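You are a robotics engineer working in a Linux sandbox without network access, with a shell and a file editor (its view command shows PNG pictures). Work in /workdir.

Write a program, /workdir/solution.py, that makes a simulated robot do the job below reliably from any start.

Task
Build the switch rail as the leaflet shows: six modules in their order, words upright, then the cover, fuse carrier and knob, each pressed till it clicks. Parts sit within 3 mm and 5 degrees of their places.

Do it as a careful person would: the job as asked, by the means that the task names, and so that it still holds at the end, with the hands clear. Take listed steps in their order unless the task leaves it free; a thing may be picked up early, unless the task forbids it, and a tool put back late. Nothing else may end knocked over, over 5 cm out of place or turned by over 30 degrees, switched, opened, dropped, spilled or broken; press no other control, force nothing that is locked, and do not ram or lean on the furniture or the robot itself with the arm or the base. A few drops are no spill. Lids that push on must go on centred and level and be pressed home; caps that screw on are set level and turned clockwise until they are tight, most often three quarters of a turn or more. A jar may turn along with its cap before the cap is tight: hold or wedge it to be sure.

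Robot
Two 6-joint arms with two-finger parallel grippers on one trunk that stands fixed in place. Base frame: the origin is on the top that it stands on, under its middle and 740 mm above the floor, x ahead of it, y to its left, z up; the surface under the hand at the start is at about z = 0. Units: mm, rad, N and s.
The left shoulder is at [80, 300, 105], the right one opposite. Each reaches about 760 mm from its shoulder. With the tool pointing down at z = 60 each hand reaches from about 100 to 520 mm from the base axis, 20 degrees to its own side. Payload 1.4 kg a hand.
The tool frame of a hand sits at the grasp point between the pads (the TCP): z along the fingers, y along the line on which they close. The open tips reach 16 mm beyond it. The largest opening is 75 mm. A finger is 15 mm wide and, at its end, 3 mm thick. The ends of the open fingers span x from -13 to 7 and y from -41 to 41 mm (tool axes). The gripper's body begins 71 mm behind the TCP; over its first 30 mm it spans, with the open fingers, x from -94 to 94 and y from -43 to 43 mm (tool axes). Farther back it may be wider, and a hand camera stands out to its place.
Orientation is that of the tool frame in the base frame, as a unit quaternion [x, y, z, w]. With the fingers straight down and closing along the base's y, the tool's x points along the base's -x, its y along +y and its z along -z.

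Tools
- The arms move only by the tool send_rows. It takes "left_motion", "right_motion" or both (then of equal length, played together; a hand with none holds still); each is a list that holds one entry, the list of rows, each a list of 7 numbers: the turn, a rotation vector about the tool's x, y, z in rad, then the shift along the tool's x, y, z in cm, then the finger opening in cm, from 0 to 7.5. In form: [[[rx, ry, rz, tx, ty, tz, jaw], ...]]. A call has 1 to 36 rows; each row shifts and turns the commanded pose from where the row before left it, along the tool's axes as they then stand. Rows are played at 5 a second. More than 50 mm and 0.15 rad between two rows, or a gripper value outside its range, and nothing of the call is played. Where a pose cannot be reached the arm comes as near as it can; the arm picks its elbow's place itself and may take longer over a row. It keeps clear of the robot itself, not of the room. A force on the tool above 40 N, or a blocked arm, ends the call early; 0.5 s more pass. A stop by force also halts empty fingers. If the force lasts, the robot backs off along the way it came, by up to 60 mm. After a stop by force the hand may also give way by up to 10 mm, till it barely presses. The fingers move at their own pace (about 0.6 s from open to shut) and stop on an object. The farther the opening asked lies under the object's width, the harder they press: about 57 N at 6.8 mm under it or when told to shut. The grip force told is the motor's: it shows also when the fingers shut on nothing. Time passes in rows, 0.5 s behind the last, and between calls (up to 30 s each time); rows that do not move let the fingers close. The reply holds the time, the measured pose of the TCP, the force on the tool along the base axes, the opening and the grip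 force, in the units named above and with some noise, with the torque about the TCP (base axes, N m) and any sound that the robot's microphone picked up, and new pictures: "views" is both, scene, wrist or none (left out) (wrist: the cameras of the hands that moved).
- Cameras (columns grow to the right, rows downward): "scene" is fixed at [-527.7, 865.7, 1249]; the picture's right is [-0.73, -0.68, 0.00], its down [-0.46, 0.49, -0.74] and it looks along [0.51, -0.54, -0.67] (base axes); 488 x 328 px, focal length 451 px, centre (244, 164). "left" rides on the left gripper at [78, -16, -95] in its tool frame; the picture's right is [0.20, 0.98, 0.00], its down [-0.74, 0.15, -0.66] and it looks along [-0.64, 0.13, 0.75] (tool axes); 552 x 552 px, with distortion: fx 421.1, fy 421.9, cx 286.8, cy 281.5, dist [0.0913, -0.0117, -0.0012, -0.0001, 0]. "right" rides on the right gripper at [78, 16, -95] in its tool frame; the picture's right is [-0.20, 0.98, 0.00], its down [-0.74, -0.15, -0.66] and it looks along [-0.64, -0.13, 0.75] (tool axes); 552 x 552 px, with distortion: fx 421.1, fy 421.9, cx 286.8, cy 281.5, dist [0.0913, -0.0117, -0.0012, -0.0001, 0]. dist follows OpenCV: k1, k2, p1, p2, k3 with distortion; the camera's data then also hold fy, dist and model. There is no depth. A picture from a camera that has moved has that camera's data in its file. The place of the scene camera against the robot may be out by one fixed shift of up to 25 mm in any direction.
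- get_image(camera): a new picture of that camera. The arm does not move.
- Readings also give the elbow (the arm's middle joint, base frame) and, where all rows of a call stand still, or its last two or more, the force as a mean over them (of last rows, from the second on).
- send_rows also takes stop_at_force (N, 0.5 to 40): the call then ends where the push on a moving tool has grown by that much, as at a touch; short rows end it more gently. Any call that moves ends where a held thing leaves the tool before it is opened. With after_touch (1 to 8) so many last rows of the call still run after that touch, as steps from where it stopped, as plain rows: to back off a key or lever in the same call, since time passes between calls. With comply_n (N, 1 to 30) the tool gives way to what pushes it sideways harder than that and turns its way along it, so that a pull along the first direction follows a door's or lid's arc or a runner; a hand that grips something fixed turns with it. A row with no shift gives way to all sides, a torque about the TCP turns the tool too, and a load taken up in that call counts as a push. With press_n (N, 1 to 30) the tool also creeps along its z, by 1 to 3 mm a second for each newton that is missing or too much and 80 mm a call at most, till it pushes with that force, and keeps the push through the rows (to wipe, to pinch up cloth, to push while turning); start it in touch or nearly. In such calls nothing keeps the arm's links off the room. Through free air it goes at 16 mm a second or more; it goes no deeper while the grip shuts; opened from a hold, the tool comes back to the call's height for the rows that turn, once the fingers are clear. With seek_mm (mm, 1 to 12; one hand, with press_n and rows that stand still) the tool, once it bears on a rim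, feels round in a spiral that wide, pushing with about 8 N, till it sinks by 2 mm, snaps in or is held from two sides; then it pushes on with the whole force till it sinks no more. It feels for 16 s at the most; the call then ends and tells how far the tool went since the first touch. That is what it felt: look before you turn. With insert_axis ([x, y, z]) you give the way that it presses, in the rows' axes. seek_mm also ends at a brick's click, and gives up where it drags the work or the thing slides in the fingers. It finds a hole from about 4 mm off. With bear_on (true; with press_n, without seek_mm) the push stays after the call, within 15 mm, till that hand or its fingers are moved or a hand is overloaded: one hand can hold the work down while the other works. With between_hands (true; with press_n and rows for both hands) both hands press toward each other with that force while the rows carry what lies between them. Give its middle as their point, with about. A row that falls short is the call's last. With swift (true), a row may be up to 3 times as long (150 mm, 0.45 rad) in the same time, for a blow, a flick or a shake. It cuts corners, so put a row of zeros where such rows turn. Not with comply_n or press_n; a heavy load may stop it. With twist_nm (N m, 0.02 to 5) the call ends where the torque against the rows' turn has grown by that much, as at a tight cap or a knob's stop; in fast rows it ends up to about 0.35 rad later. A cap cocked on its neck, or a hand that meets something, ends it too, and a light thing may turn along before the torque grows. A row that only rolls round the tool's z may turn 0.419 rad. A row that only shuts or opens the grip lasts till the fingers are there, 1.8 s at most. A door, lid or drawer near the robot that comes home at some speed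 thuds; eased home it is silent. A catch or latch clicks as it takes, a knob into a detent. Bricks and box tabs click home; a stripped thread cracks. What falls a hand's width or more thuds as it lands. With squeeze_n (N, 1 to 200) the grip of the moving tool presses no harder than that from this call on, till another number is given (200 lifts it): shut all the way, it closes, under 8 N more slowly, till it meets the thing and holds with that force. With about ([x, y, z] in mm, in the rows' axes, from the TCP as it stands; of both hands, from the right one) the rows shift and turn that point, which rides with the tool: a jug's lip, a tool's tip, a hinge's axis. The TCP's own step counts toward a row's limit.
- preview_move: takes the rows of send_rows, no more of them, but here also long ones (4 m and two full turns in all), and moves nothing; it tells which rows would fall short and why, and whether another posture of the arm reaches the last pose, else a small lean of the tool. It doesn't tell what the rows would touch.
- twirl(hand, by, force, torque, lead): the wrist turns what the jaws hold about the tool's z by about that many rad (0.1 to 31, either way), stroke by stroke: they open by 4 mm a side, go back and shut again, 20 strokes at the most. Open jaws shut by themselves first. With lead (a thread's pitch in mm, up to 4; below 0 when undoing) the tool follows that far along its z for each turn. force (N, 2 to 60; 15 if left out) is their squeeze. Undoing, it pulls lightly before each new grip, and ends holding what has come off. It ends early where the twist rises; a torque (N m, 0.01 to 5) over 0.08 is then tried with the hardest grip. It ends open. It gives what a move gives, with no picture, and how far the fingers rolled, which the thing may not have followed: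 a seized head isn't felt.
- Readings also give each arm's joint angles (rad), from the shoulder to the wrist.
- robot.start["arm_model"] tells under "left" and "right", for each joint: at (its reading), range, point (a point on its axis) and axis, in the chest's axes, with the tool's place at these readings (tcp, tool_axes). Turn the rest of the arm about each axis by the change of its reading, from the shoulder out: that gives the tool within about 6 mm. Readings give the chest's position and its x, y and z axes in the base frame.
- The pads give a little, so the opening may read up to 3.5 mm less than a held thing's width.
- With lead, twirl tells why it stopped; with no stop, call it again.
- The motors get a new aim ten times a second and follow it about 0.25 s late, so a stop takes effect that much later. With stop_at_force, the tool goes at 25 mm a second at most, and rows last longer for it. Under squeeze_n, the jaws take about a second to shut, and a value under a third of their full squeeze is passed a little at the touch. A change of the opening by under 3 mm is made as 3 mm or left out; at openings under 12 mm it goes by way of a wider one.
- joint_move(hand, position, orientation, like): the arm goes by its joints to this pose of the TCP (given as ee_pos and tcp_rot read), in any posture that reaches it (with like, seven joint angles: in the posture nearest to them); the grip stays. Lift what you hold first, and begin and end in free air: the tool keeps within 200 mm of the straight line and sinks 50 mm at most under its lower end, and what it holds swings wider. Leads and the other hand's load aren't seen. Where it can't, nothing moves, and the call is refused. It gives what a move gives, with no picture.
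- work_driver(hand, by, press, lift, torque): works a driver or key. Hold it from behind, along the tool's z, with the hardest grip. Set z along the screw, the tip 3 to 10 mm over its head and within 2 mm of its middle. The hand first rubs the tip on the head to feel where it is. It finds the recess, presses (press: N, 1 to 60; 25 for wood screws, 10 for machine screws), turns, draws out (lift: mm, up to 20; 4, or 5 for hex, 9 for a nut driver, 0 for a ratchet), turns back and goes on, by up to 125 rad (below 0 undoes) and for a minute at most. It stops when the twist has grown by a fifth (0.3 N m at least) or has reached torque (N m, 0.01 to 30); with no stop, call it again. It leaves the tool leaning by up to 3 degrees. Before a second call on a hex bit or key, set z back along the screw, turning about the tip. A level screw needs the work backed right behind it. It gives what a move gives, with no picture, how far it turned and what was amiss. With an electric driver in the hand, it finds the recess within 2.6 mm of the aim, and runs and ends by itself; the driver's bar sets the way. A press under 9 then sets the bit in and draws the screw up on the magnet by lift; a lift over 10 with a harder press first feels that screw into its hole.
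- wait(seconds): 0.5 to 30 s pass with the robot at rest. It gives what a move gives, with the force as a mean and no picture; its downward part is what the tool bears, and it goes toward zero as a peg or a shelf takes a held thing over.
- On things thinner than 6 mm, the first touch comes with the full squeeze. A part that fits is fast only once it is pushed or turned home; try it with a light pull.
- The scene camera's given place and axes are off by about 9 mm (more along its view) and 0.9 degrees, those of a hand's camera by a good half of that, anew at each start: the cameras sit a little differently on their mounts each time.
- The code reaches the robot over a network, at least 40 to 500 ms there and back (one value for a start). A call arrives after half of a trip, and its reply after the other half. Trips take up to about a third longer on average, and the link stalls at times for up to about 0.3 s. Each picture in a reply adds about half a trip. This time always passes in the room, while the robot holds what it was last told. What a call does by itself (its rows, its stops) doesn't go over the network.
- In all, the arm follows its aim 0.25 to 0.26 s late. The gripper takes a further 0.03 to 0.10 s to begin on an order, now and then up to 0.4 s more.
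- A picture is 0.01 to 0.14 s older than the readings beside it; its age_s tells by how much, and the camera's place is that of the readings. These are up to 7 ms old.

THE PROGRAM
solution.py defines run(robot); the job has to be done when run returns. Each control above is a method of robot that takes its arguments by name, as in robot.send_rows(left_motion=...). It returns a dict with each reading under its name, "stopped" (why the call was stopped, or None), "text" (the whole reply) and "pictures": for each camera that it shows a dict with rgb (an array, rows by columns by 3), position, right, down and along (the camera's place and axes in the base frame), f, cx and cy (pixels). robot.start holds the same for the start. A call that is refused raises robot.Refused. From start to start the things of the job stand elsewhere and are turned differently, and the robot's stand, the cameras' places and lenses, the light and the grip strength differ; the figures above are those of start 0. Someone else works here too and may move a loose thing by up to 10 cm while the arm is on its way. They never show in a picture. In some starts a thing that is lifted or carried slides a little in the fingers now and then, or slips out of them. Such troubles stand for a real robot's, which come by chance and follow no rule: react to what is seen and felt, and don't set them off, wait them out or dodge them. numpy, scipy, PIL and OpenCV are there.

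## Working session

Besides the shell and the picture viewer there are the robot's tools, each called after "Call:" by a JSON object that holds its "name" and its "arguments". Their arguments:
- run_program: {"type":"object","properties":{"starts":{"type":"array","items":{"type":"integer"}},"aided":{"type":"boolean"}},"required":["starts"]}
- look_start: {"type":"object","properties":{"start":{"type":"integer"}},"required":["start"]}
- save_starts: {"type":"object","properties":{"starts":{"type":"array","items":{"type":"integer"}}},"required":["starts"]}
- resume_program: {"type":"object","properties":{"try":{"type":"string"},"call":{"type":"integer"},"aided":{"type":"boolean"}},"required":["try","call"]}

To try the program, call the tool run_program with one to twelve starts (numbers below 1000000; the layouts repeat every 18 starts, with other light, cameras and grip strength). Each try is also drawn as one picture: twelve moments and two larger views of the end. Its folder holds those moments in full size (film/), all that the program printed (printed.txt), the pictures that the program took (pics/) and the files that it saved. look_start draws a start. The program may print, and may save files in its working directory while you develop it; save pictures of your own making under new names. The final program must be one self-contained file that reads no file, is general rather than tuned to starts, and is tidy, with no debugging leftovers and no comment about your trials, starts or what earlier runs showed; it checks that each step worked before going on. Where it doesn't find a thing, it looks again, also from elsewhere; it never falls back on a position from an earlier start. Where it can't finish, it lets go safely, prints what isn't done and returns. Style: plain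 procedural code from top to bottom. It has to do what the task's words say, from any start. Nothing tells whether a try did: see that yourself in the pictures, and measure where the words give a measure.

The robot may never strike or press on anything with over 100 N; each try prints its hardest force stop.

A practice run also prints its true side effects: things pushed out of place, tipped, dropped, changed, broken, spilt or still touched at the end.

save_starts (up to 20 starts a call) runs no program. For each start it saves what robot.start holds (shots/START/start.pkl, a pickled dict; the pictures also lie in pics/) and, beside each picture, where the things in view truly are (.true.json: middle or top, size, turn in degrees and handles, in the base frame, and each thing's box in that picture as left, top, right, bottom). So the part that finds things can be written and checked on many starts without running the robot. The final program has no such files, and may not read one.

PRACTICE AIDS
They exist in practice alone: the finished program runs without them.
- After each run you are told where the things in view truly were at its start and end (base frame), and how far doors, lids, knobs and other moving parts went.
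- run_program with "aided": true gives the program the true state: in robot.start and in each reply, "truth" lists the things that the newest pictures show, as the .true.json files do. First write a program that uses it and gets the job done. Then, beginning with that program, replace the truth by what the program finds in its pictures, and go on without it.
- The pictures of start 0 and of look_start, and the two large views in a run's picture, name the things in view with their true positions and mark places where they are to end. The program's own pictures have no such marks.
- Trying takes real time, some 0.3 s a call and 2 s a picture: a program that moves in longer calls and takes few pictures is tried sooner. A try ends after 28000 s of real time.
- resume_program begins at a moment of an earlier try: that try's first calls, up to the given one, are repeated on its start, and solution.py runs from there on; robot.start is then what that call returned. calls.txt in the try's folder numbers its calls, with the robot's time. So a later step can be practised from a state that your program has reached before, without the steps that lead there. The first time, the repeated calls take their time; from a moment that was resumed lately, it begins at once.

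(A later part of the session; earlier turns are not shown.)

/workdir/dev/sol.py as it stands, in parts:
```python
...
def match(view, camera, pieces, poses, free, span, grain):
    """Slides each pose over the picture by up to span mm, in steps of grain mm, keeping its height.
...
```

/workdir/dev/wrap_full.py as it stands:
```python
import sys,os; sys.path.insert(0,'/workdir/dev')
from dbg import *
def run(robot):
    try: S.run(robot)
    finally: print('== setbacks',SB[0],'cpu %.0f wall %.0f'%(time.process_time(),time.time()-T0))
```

```bash
cd /workdir/dev; grep -v "^ *[0-9]* t[0-9]* . .* \(spot\|stock\)" ../runs/027_start29/log.txt | cut -c1-170 | grep -v "track\|steady\| rail rail" | head -150
```

```text
    rail fit 0.27 [255.  10.]
    leaflet fit 43387 [ 7.89  7.55 -1.28] 39
    carton fit 7381 [-15.8   32.01  -9.23] 61
    carton fit 15766 [ 17.28  11.83 -15.11] 59
    cover fit 0.61 [360.  43.]
checkpoint survey t 233.9 cpu 57 wall 187
 rail [2.7 0.9 0.0 0.0 0.0 -0.1] sightings [5, 5]
==  carton [17.0 1.8 -0.6]
PLAN white fuse module left 32 46 tilt 0 [180.85 -28.86] -> seat c0.7
    closed 31.1 [ 1.13 -0.46 -1.52  0.04  0.06 -0.07]
 27 t265 l white  load edges=0.89 e0=0.89 e1=0.84 paints=0.91 moved=[0.2 0.0 0.2 -0.0 -0.0 -0.0] w=31.10
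    probe [0. 0.] [ 0.36  0.57 14.48] [0.03, 0.01, 0.96]
    slid [0.67 0.45 8.76]
    t280 snap  [1.0, -1.8, 22.1]
    pressed 20 [251.6   86.89  57.72] [1.0, -1.8, 22.1]
    down [-0.75 -0.39 -1.77  0.01  0.09 -0.14]
 33 t283 l white  seat edges=0.76 off=[0.0 -0.0 0.2 0.1 -0.0 -0.0]
checkpoint c0 t 283.0 cpu 59 wall 225
PLAN red oven module right 46 60 tilt 0 [ 374.14 -211.88] -> (array([ 350.  , -258.98]), np.float64(0.0)) c0.0
    closed 44.9 [-0.31  0.49 -0.07 -0.01 -0.13 -0.23]
 37 t309 r red ov load edges=0.90 e0=0.90 e1=0.90 paints=0.92 moved=[0.1 -0.1 0.0 0.0 0.0 -0.1] w=44.90
    t314 None stopped in row 3 (right hand): the force on the tool changed by as much as was asked; the commanded pose now l [-1.4, -0.7, -0.2]
    put [-0.64  0.16 -3.46  0.32  0.07 -0.18] [-1.4, -0.7, -0.2]
PLAN red oven module right 46 60 tilt 37 [ 350.14 -259.6 ] -> (array([ 350., -240.]), np.float64(1.0)) c1.5
    closed 45.1 [0.51 0.04 1.04 0.16 0.48 0.7 ]
 42 t343 r red ov load edges=0.86 e0=0.86 e1=0.87 paints=0.95 moved=[-0.4 -0.1 -0.2 -0.0 0.0 0.0] w=45.10
    t348 None stopped in row 3 (right hand): the force on the tool changed by as much as was asked; the commanded pose now l [0.3, 0.2, 0.9]
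    put [-0.12  1.36 -3.83  0.23  0.07  0.01] [0.3, 0.2, 0.9]
PLAN red oven module right 32 46 tilt 0 [ 349.98 -240.64] -> seat c0.0
    closed 30.9 [-1.19  0.38 -1.58 -0.19 -0.14 -0.1 ]
 47 t370 r red ov load edges=0.88 e0=0.88 e1=0.87 paints=0.93 moved=[-0.2 0.0 -0.1 0.0 -0.0 0.0] w=30.90
    probe [0. 0.] [-0.57 -0.34 14.46] [0.24, 0.77, 1.69]
    slid [-0.51 -0.21  7.96]
    t385 snap  [0.1, 2.1, 20.1]
    pressed 20 [253.01  55.83  58.04] [0.1, 2.1, 20.1]
    down [-0.21 -0.06 -2.02 -0.05  0.09  0.15]
 53 t388 r red ov seat edges=0.79 off=[-0.0 0.0 0.5 -0.0 0.0 0.0]
checkpoint c1 t 388.2 cpu 70 wall 318
PLAN blue fridge module left 46 60 tilt 7 [96.56 67.44] -> (array([213.42, 436.58]), np.float64(0.0)) c1.2
    closed 45.1 [-0.05 -0.07 -0.07  0.   -0.23 -0.01]
 57 t427 l blue f load edges=0.94 e0=0.94 e1=0.94 paints=0.95 moved=[0.3 0.0 0.1 0.0 0.0 0.0] w=44.90
    t432 None stopped in row 3 (left hand): the force on the tool changed by as much as was asked; the commanded pose now li [-0.5, 0.8, -0.4]
    put [-0.15 -1.71 -0.13 -0.53  0.04 -0.04] [-0.5, 0.8, -0.4]
PLAN blue fridge module left 46 60 tilt 37 [211.9  433.34] -> (array([200., 450.]), np.float64(1.0)) c0.5
    closed 45.1 [ 0.91  0.7  -0.31 -0.21  0.32 -0.08]
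 61 t455 l blue f load edges=0.92 e0=0.92 e1=0.88 paints=0.97 moved=[-0.2 -0.0 -0.1 -0.0 -0.0 -0.0] w=45.10
    t460 None stopped in row 3 (left hand): the force on the tool changed by as much as was asked; the commanded pose now li [0.5, -0.2, -0.7]
    put [ 2.27 -2.16 -0.56 -0.54 -0.67  0.1 ] [0.5, -0.2, -0.7]
PLAN blue fridge module left 32 46 tilt 0 [200.22 447.77] -> seat c0.7
    closed 30.9 [ 0.45  1.26 -2.36  0.01  0.38 -0.05]
 67 t494 l blue f load edges=0.94 e0=0.94 e1=0.95 paints=0.89 moved=[0.2 0.0 0.2 -0.0 -0.0 0.1] w=30.90
    probe [0. 0.] [-0.81 -0.51 14.97] [0.25, -0.7, 2.02]
    slid [-0.84 -0.28  8.96]
    t509 snap  [0.4, -3.0, 21.3]
    pressed 20 [253.06  26.93  58.14] [0.4, -3.0, 21.3]
    down [-1.62 -0.35 -0.54  0.15  0.12  0.29]
 73 t511 l blue f seat edges=0.73 off=[-0.0 0.0 0.7 0.0 -0.0 -0.1]
checkpoint c2 t 511.4 cpu 80 wall 426
PLAN green washer module left 46 60 tilt 7 [ 127.08 -162.54] -> (array([344.49, 268.57]), np.float64(0.0)) c1.7
    SHORT ["left hand out of reach, approached as far as the arm can: row 2 (row 2: the arm would meet the robot's body; short by 4.0 mm and 0.0 rad)"] [1.44 0.81 0.98 1.
    SHORT ["left hand out of reach, approached as far as the arm can: row 1 (row 1: the arm would meet the robot's body; short by 7.0 mm and 0.0 rad)"] [1.44 0.81 1.   1.
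    SHORT ["left hand out of reach, approached as far as the arm can: row 1 (row 1: the arm would meet the robot's body; short by 7.0 mm and 0.0 rad)"] [1.44 0.81 1.   1.
    SHORT ["left hand out of reach, approached as far as the arm can: row 1 (row 1: the arm would meet the robot's body; short by 7.0 mm and 0.0 rad)"] [1.44 0.81 1.   1.
    UNSETTLED [  1.56  -0.8  -12.77  -0.4    0.06  -0.23] [1.44 0.81 1.   1.25 1.66 0.98] (array([1.43, 0.81, 1.05, 1.19, 1.66, 0.97]), np.float64(0.3477562515719288)) [-
Trying again: the left hand does not get there.
checkpoint sb1 t 526.3 cpu 82 wall 437
PLAN green washer module left 38.3 52.3 tilt 31 [ 129.6  -166.89] -> (array([ 384.91, -161.67]), np.float64(0.0)) c1.8
    UNSETTLED [-0.49  1.57 -1.    0.1   0.16 -0.19] [ 1.35  0.59  1.47  0.74  1.12 -0.57] (array([ 1.35,  0.58,  1.47,  0.74,  1.11, -0.57]), np.float64(0.798355852135067
    closed 38.0 [-0.58  0.97 -0.29 -0.04 -0.19 -0.09]
 79 t556 l green  load edges=0.94 e0=0.94 e1=0.94 paints=0.92 moved=[-0.1 0.2 -0.2 0.0 -0.0 0.0] w=38.00
    t561 None stopped in row 3 (left hand): the force on the tool changed by as much as was asked; the commanded pose now li [-2.0, 2.5, -0.4]
    put [ 1.53 -1.43  4.46 -0.58 -0.45  0.22] [-2.0, 2.5, -0.4]
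PLAN green washer module right 46 60 tilt 45 [ 383.52 -163.32] -> (array([ 380., -180.]), np.float64(1.0)) c0.5
Trying again: the green washer module is not where it was.
checkpoint sb2 t 586.9 cpu 90 wall 486
PLAN green washer module right 46 60 tilt 37 [ 380.99 -165.65] -> (array([ 380., -180.]), np.float64(1.0)) c0.2
    closed 45.1 [ 0.13 -1.16 -0.23  0.02 -0.2   0.19]
 89 t622 r green  load edges=0.82 e0=0.82 e1=0.79 paints=0.92 moved=[-0.6 -0.0 -0.5 -0.0 0.0 0.1] w=45.10
    put [-0.1   2.69 -3.74  0.91  0.15 -0.47] [-0.2, -0.7, 3.1]
PLAN green washer module right 32 46 tilt 0 [ 381.25 -178.61] -> seat c0.0
    closed 30.9 [-0.47  0.15 -1.4  -0.19  0.06 -0.04]
 93 t651 r green  load edges=0.92 e0=0.92 e1=0.88 paints=0.92 moved=[0.4 0.0 0.2 0.0 -0.0 0.0] w=30.90
    probe [0. 0.] [-0.59  0.08 15.57] [0.09, -0.14, 0.84]
    slid [-0.21  0.09  6.59]
    t667 snap  [1.1, 3.2, 20.3]
    pressed 20 [250.7   -4.2   57.76] [1.1, 3.2, 20.3]
    down [ 0.06 -0.01 -2.13  0.16 -0.27  0.09]
 99 t670 r green  seat edges=0.68 off=[-0.0 -0.1 0.2 0.1 0.0 0.0]
checkpoint c3 t 669.5 cpu 98 wall 557
PLAN yellow hood module right 46 60 tilt 37 [273.07 226.29] -> (array([ 380., -180.]), np.float64(1.0)) c0.5
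    closed 44.9 [ 0.97 -0.32  0.48  0.29 -0.14 -0.03]
105 t697 r yellow load edges=0.77 e0=0.77 e1=0.77 paints=0.89 moved=[-0.5 -0.0 -0.4 -0.0 0.0 0.0] w=44.90
    t703 None stopped in row 3 (right hand): the force on the tool changed by as much as was asked; the commanded pose now l [0.6, 0.6, 1.2]
    put [ 0.52  1.34 -3.9   0.73  0.14 -0.68] [0.6, 0.6, 1.2]
PLAN yellow hood module right 32 46 tilt 0 [ 381.35 -179.79] -> seat c0.0
    closed 30.9 [ 0.78  0.37 -2.39  0.04  0.05 -0.07]
110 t728 r yellow load edges=0.83 e0=0.68 e1=0.83 paints=0.96 moved=[-0.7 0.0 0.7 0.3 -0.6 -0.6] w=30.90
    probe [0. 0.] [-0.58 -0.44 13.5 ] [0.05, -0.39, 1.52]
    slid [-0.45 -0.53  8.06]
    t743 snap  [1.6, 2.5, 21.5]
    pressed 20 [250.98 -35.38  57.36] [1.6, 2.5, 21.5]
    down [ 0.42 -0.02 -1.73 -0.01 -0.27 -0.04]
116 t746 r yellow seat edges=0.75 off=[-0.0 -0.1 0.2 0.1 0.0 -0.0]
checkpoint c4 t 746.3 cpu 106 wall 628
PLAN grey dimmer module left 46 60 tilt 8 [386.61 208.01] -> (array([350.  , 217.46]), np.float64(0.0)) c0.0
    closed 44.9 [-0.31 -0.13 -0.43  0.03  0.25 -0.  ]
120 t777 l grey d load edges=0.90 e0=0.90 e1=0.85 paints=0.94 moved=[-0.2 -0.1 -0.2 -0.0 0.0 -0.0] w=44.90
    t782 None stopped in row 3 (left hand): the force on the tool changed by as much as was asked; the commanded pose now li [-0.7, -0.1, -0.5]
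    put [ 0.85 -0.49 -1.99  0.    0.1   0.03] [-0.7, -0.1, -0.5]
PLAN grey dimmer module left 46 60 tilt 37 [349.54 216.39] -> (array([ 350., -240.]), np.float64(1.0)) c0.5
    closed 44.9 [ 0.14 -0.36  0.06  0.42 -0.22 -0.2 ]
124 t807 l grey d load edges=0.93 e0=0.93 e1=0.94 paints=0.93 moved=[-0.1 0.1 -0.1 0.0 -0.0 -0.1] w=44.90
    t812 None stopped in row 2 (left hand): the force on the tool changed by as much as was asked; the commanded pose now li [-0.7, 0.8, -1.1]
    put [ 3.46 -6.83  4.24 -1.99 -0.52  0.27] [-0.7, 0.8, -1.1]
PLAN grey dimmer module right 32 46 tilt 0 [ 355.8  -245.39] -> seat c0.0
    closed 30.9 [-1.26  0.46 -1.94 -0.08  0.09 -0.5 ]
129 t842 r grey d load edges=0.79 e0=0.79 e1=0.77 paints=0.93 moved=[-0.2 0.0 -0.0 0.0 -0.0 -0.0] w=30.90
    probe [0. 0.] [-0.18 -0.37 14.98] [-0.03, -0.22, 1.94]
    slid [-0.51 -0.47  9.29]
    t857 snap  [0.3, 1.5, 19.6]
    pressed 20 [251.54 -68.85  57.29] [0.3, 1.5, 19.6]
    down [ 1.47  0.61 -0.89 -0.16 -0.86 -0.17]
135 t860 r grey d seat edges=0.42 off=[-0.0 0.1 -0.0 -0.0 0.0 0.0]
checkpoint c5 t 860.2 cpu 116 wall 718
PLAN cover left 58 72 tilt 0 [360.88  43.3 ] -> seat c0.1
    closed 57.1 [ 0.28  0.02  0.14 -0.07  0.02  0.11]
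138 t887 l cover load edges=0.79 e0=0.79 e1=0.85 paints=0.96 moved=[0.1 0.2 -0.3 -0.0 -0.0 0.0] w=57.10
    probe [0. 0.] [-0.88 -0.56 -0.43] [0.2, -0.08, 0.25]
    slid [-0.84 -0.56 -1.24]
    t901 snap  [1.8, -3.7, 19.7]
    pressed 20 [252.87   9.89  59.49] [1.8, -3.7, 19.7]
    down [ 0.37  0.77 -3.85  0.4  -0.29  0.04]
143 t904 l cover seat edges=0.55 off=[0.0 0.0 8.3 -0.0 -0.1 -0.0]
checkpoint c6 t 904.1 cpu 118 wall 750
PLAN fuse carrier left 16 23 tilt 8 [ 194.89 -106.93] -> (array([380., 120.]), np.float64(1.0)) c3.7
    closed 14.9 [-0.2   0.39 -0.75 -0.18  0.14  0.06]
146 t924 l fuse c load edges=1.00 e0=1.00 e1=0.86 paints=0.99 moved=[0.7 0.2 0.3 0.0 -0.0 0.0] w=14.90
    t928 None stopped in row 3 (left hand): the force on the tool changed by as much as was asked; the commanded pose now li [1.0, -0.4, 1.9]
    put [-0.74  0.16 -2.08  0.02 -0.05  0.04] [1.0, -0.4, 1.9]
PLAN fuse carrier left 27 41 tilt 0 [380.45 122.22] -> seat c0.0
    closed 25.8 [-0.06  0.07 -0.32 -0.05  0.24  0.05]
151 t949 l fuse c load edges=0.95 e0=0.95 e1=0.89 paints=0.97 moved=[-0.4 0.0 -0.2 -0.0 -0.0 0.0] w=25.80
    probe [0. 0.] [0.42 0.26 7.49] [0.25, -0.84, 4.81]
    probe [-0.25 -0.25] [0.64 0.72 6.48] [0.07, -0.44, 4.22]
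    probe [-0.25 -0.25] [ 0.55 -0.33  7.69] [-0.03, -0.35, 3.33]
    probe [-0.5  -0.25] [0.32 0.12 7.39] [0.12, -0.9, 4.43]
    probe [-0.75 -0.25] [-0.16  0.75  7.27] [-0.03, -0.03, 3.96]
    probe [-0.75 -0.5 ] [0.92 0.03 7.4 ] [0.35, -1.34, 4.45]
156 t987 l fuse c load edges=0.98 e0=0.98 e1=0.86 paints=0.98 moved=[-0.1 0.0 0.1 -0.0 -0.0 0.0] w=25.80
    probe [0. 0.] [0.09 0.17 6.86] [0.25, -0.58, 3.95]
```

View /workdir/runs/027_start29/film.png

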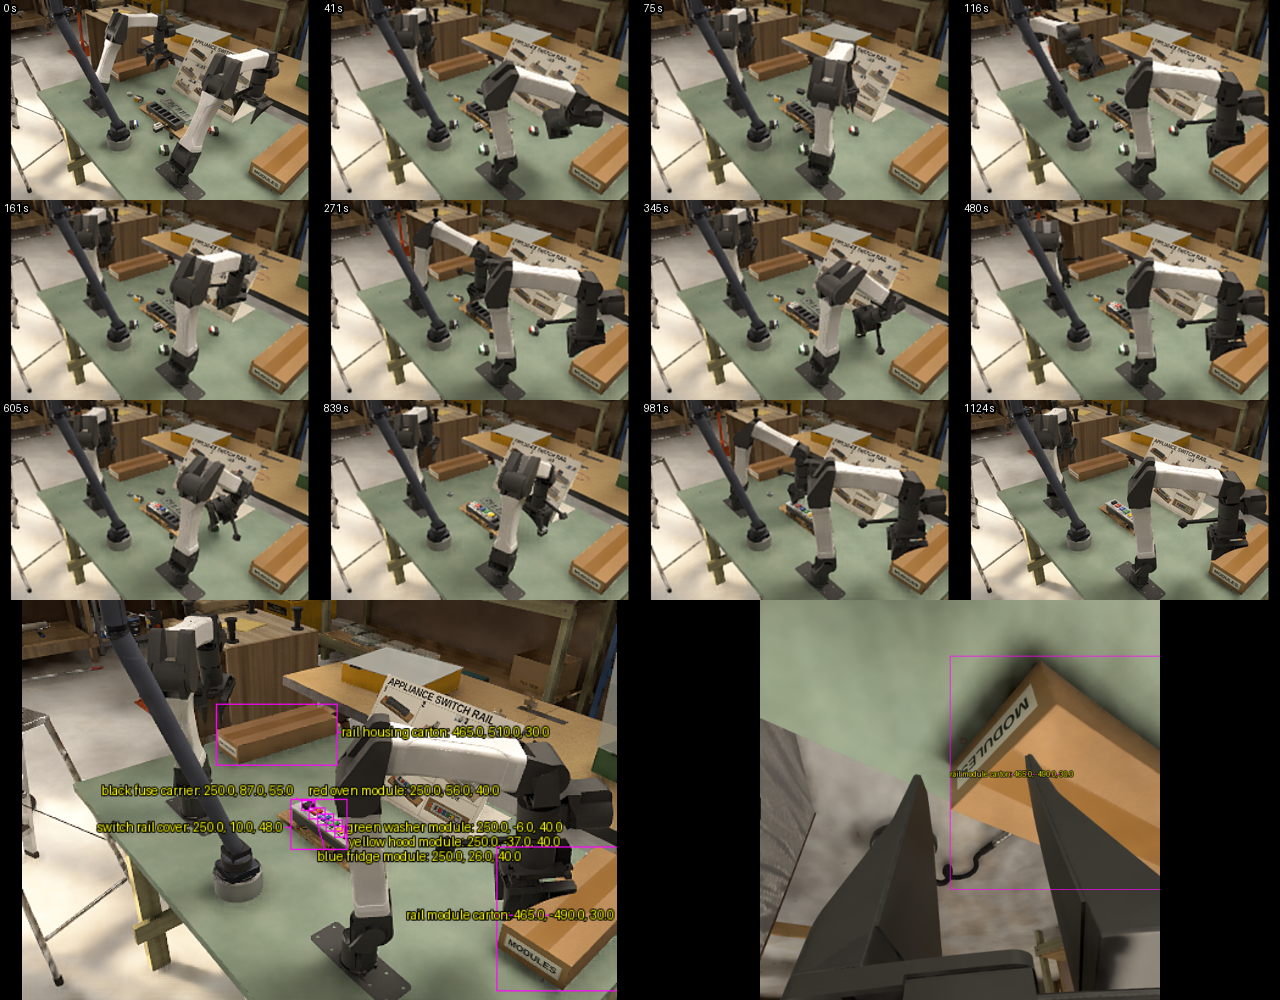

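```bash
cd /workdir/dev; cat > lg.py <<'E'
"""condensed log: python3 lg.py RUN.. ; only what is unusual"""
import sys,re
for run in sys.argv[1:]:
    print('#####',run); out=[]; probes=[]
    for l in open('/workdir/runs/%s/log.txt'%run):
        l=l.rstrip(); t=l.strip()
        num=lambda k:float(re.search(k+r'=([-\d.]+)',l).group(1))
        vec=lambda s:[float(x) for x in re.findall(r'-?\d+\.?\d*',s)]
        if t.startswith('PLAN'):
            m=re.match(r'PLAN (\w+).* (left|right) ([\d.]+) [\d.]+ tilt (\d+) \[(.*?)\] -> (.*) c([\d.]+)',t)
            print('%s %s w%s t%s (%s)%s c%s'%(m[1],m[2][0],m[3],m[4],','.join('%.0f'%x for x in vec(m[5])),'>seat' if 'seat' in m[6] else '',m[7]),end='; ')
        elif t.startswith('checkpoint c'): print('| t%s'%t.split()[3])
        elif t.startswith('probe'): v=vec(t.split(']')[1]); print('p(%.1f,%.1f,%.1f)'%tuple(v),end='')
        elif t.startswith('slid'): print('s%.1f'%vec(t)[2],end=' ')
        elif t.startswith('down'): print('d%.1f'%vec(t)[2],end=' ')
        elif t.startswith('pressed 20') or 'as much as was asked' in t or t.startswith(('checkpoint','rail','leaflet','carton','cover fit')): pass
        elif ' snap ' in t: print('snap%.0f'%vec(t.split('[')[1])[2],end=' ')
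        elif t.startswith('closed'):
            v=vec(t)
            if max(map(abs,v[1:3]))>2 or abs(v[3])>3 or max(map(abs,v[4:]))>2: print('\n   ',t)
        elif t.startswith('put'):
            v=vec(t)
            if max(map(abs,v[:3]))>6: print('\n   ',t[:60])
        elif re.match(r'\d+ t\d+',t):
            if ' spot ' in t or ' stock ' in t: continue
            if ' track ' in t and num('sure')>.55: continue
            if ' load ' in t and num('edges')>.6 and max(map(abs,vec(t.split('moved=')[1])[:6]))<2: continue
            if ' steady ' in t and num('edges')>.5 and max(map(abs,vec(t.split('moved=')[1])[:3]))<.6: continue
            if ' rail rail ' in t and num('ag')>.62: continue
            if ' seat ' in t and num('edges')>.5 and abs(vec(t.split('off=')[1])[2])<1.3: continue
            print('\n   ',t[:130])
        elif t.startswith('SHORT'): print('[short:%s]'%re.search(r'\(row \d+: (.*?)\)',t)[1][:60] if '(row' in t else t[:100],end='')
        elif t.startswith('UNSETTLED'): print('[unsettled %s]'%t.split('[')[1].split(']')[0][:22],end='')
        else: print('\n   ',t[:150])
E
python3 lg.py 027_start29 027_start24
```

```text
##### 027_start29

    ==  carton [17.0 1.8 -0.6]
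white l w32 t0 (181,-29)>seat c0.7; p(0.4,0.6,14.5)s8.8 snap22 d-1.8 | t283.0
red r w46 t0 (374,-212) c0.0; red r w46 t37 (350,-260) c1.5; red r w32 t0 (350,-241)>seat c0.0; p(-0.6,-0.3,14.5)s8.0 snap20 d-2.0 | t388.2
blue l w46 t7 (97,67) c1.2; blue l w46 t37 (212,433) c0.5; blue l w32 t0 (200,448)>seat c0.7; p(-0.8,-0.5,15.0)s9.0 snap21 d-0.5 | t511.4
green l w46 t7 (127,-163) c1.7; [short:the arm would meet the robot's body; short by 4.0 mm and 0.0][short:the arm would meet the robot's body; short by 7.0 mm and 0.0][short:the arm would meet the robot's body; short by 7.0 mm and 0.0][short:the arm would meet the robot's body; short by 7.0 mm and 0.0][unsettled   1.56  -0.8  -12.77  ]
    Trying again: the left hand does not get there.
green l w38.3 t31 (130,-167) c1.8; [unsettled -0.49  1.57 -1.    0.1]green r w46 t45 (384,-163) c0.5; 
    83 t587 r green  track sure=0.32 shown=1.00 moved=[-0.3 0.2 -0.5 -0.0 0.1 0.2]

    Trying again: the green washer module is not where it was.
green r w46 t37 (381,-166) c0.2; green r w32 t0 (381,-179)>seat c0.0; p(-0.6,0.1,15.6)s6.6 snap20 d-2.1 | t669.5
yellow r w46 t37 (273,226) c0.5; 
    106 t706 r yellow track sure=0.52 shown=1.00 moved=[0.8 -1.1 -2.9 0.0 0.4 -1.3]
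yellow r w32 t0 (381,-180)>seat c0.0; p(-0.6,-0.4,13.5)s8.1 snap22 d-1.7 | t746.3
grey l w46 t8 (387,208) c0.0; grey l w46 t37 (350,216) c0.5; 
    put [ 3.46 -6.83  4.24 -1.99 -0.52  0.27] [-0.7, 0.8, -1.1]
grey r w32 t0 (356,-245)>seat c0.0; p(-0.2,-0.4,15.0)s9.3 snap20 d-0.9 
    135 t860 r grey d seat edges=0.42 off=[-0.0 0.1 -0.0 -0.0 0.0 0.0]
| t860.2
cover l w58 t0 (361,43)>seat c0.1; p(-0.9,-0.6,-0.4)s-1.2 snap20 d-3.9 
    143 t904 l cover seat edges=0.55 off=[0.0 0.0 8.3 -0.0 -0.1 -0.0]
| t904.1
fuse l w16 t8 (195,-107) c3.7; fuse l w27 t0 (380,122)>seat c0.0; p(0.4,0.3,7.5)p(0.6,0.7,6.5)p(0.6,-0.3,7.7)p(0.3,0.1,7.4)p(-0.2,0.8,7.3)p(0.9,0.0,7.4)p(0.1,0.2,6.9)p(0.6,-0.3,6.6)p(-0.3,0.7,6.5)p(0.5,0.5,6.3)p(0.4,-0.9,6.4)p(-0.0,0.0,6.5)p(0.2,0.3,6.6)p(-0.0,-0.1,7.4)p(0.3,0.5,6.6)p(0.6,-0.3,7.3)p(0.2,-0.6,7.1)p(-1.8,0.2,8.2)
    169 t1067 l fuse c steady edges=0.49 moved=[-0.0 -0.0 -0.0 0.0 0.0 -0.0] w=25.80
p(0.0,0.4,6.2)s4.8 snap19 d-1.3 | t1080.3
knob l w27 t0 (250,295)>seat c0.0; p(0.9,-0.5,2.8)s-3.9 snap20 d-7.2 
    181 t1115 l rail rail ag=0.61 moved=[0.4 1.2 4.7 -4.6 -0.0 -0.3] part=[-0.3 0.7 0.3 0.2 0.2 29.9]

    182 t1115 l knob seat edges=0.39 off=[-0.1 0.1 -1.4 -0.0 -0.0 -0.0]
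| t1115.4

    All nine parts are fitted.

    == setbacks 2 cpu 131 wall 963
##### 027_start24
white r w46 t8 (332,-371) c0.0; white l w32 t0 (184,-91)>seat c0.1; p(-0.8,0.1,12.7)s6.5 snap20 d-1.0 | t302.1
red l w46 t37 (153,-205) c4.7; 
    41 t309 l red ov track sure=0.00 shown=1.00 moved=[-28.3 34.1 -0.0 -0.1 0.1 -15.3]

    Trying again: the red oven module is not where it was.
red r w46 t15 (137,-132) c0.2; red l w46 t37 (189,-151) c0.6; 
    51 t388 l red ov track sure=0.54 shown=1.00 moved=[9.6 -1.5 1.6 -2.4 0.6 -12.4]
[unsettled  0.2  -0.89  1.08 -0.1]
    52 t403 l red ov load edges=0.63 e0=0.45 e1=0.59 paints=0.77 moved=[1.2 -0.3 -4.6 -0.3 0.0 -1.1] w=44.80
red l w32 t0 (171,151)>seat c0.1; p(0.4,0.4,16.3)s8.7 snap30 
    pressed 30 [300.7   59.2   53.98] [0.7, -4.5, 30.4]
d-4.6 | t458.3
blue l w46 t37 (421,134) c0.5; blue l w32 t0 (410,347)>seat c0.2; p(-0.3,0.9,13.8)s8.1 snap21 d-1.2 | t532.4
green r w46 t37 (332,-311) c1.1; green r w32 t0 (351,-303)>seat c0.0; 
    closed 31.0 [ 0.55  0.86 -3.11  0.01 -0.56  0.09]
p(1.1,0.6,14.9)s9.0 snap21 d-1.1 | t616.4
yellow r w38.3 t17 (366,7) c1.9; 
    94 t632 r yellow track sure=0.30 shown=1.00 moved=[-0.4 0.5 0.9 0.1 0.1 0.7]

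    Trying again: the yellow hood module is not where it was.
yellow l w38.3 t8 (367,7) c1.6; yellow r w46 t37 (191,-60) c0.4; yellow r w32 t0 (276,-257)>seat c0.0; p(-0.5,-0.3,13.7)s8.7 snap21 d-1.6 | t789.6
grey l w46 t0 (269,304) c0.0; grey l w46 t37 (289,249) c0.5; grey r w32 t0 (156,27)>seat c0.2; p(-0.7,-0.0,14.0)s9.4 snap20 d-1.3 | t907.6
cover r w58 t0 (468,-102)>seat c0.2; p(-1.4,0.7,7.3)p(0.0,0.2,6.8)s3.9 snap18 d-3.9 | t948.2
fuse r w27 t0 (389,-111) c0.0; fuse l w27 t0 (139,-90)>seat c0.1; p(-0.6,-0.6,5.0)s3.9 snap22 d-3.0 | t1033.9
knob l w27 t0 (486,241)>seat c0.1; [short:joint 6 at its end (1 is at the shoulder]p(-0.1,0.8,1.8)s1.1 snap20 d-1.9 | t1074.3

    All nine parts are fitted.

    == setbacks 2 cpu 130 wall 901
```

```bash
cd /workdir/dev; wc -l src/*.py; cat build.sh; cat wrap_full.py
```

```text
  258 src/1_shapes.py
  308 src/2_arms.py
  250 src/3_vision.py
  488 src/4_survey.py
  148 src/5_plan.py
  181 src/6_handling.py
  112 src/7_fitting.py
   67 src/9_run.py
 1812 total
#!/bin/bash
# build.sh -> dev/sol.py (with debug lines) and dev/final.py (without)
cd /workdir/dev
for f in src/[0-9]*.py; do cat $f; echo; echo; done | python3 -c "
import sys,re
s=re.sub(r'\n{4,}','\n\n\n',sys.stdin.read()).rstrip()+'\n'
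open('sol.py','w').write(s)
open('final.py','w').write(''.join(l for l in s.splitlines(True) if not l.rstrip().endswith('#DBG')))
"
python3 -c "import ast;ast.parse(open('/workdir/dev/sol.py').read());ast.parse(open('/workdir/dev/final.py').read())"
import sys,os; sys.path.insert(0,'/workdir/dev')
from dbg import *
def run(robot):
    try: S.run(robot)
    finally: print('== setbacks',SB[0],'cpu %.0f wall %.0f'%(time.process_time(),time.time()-T0))
```

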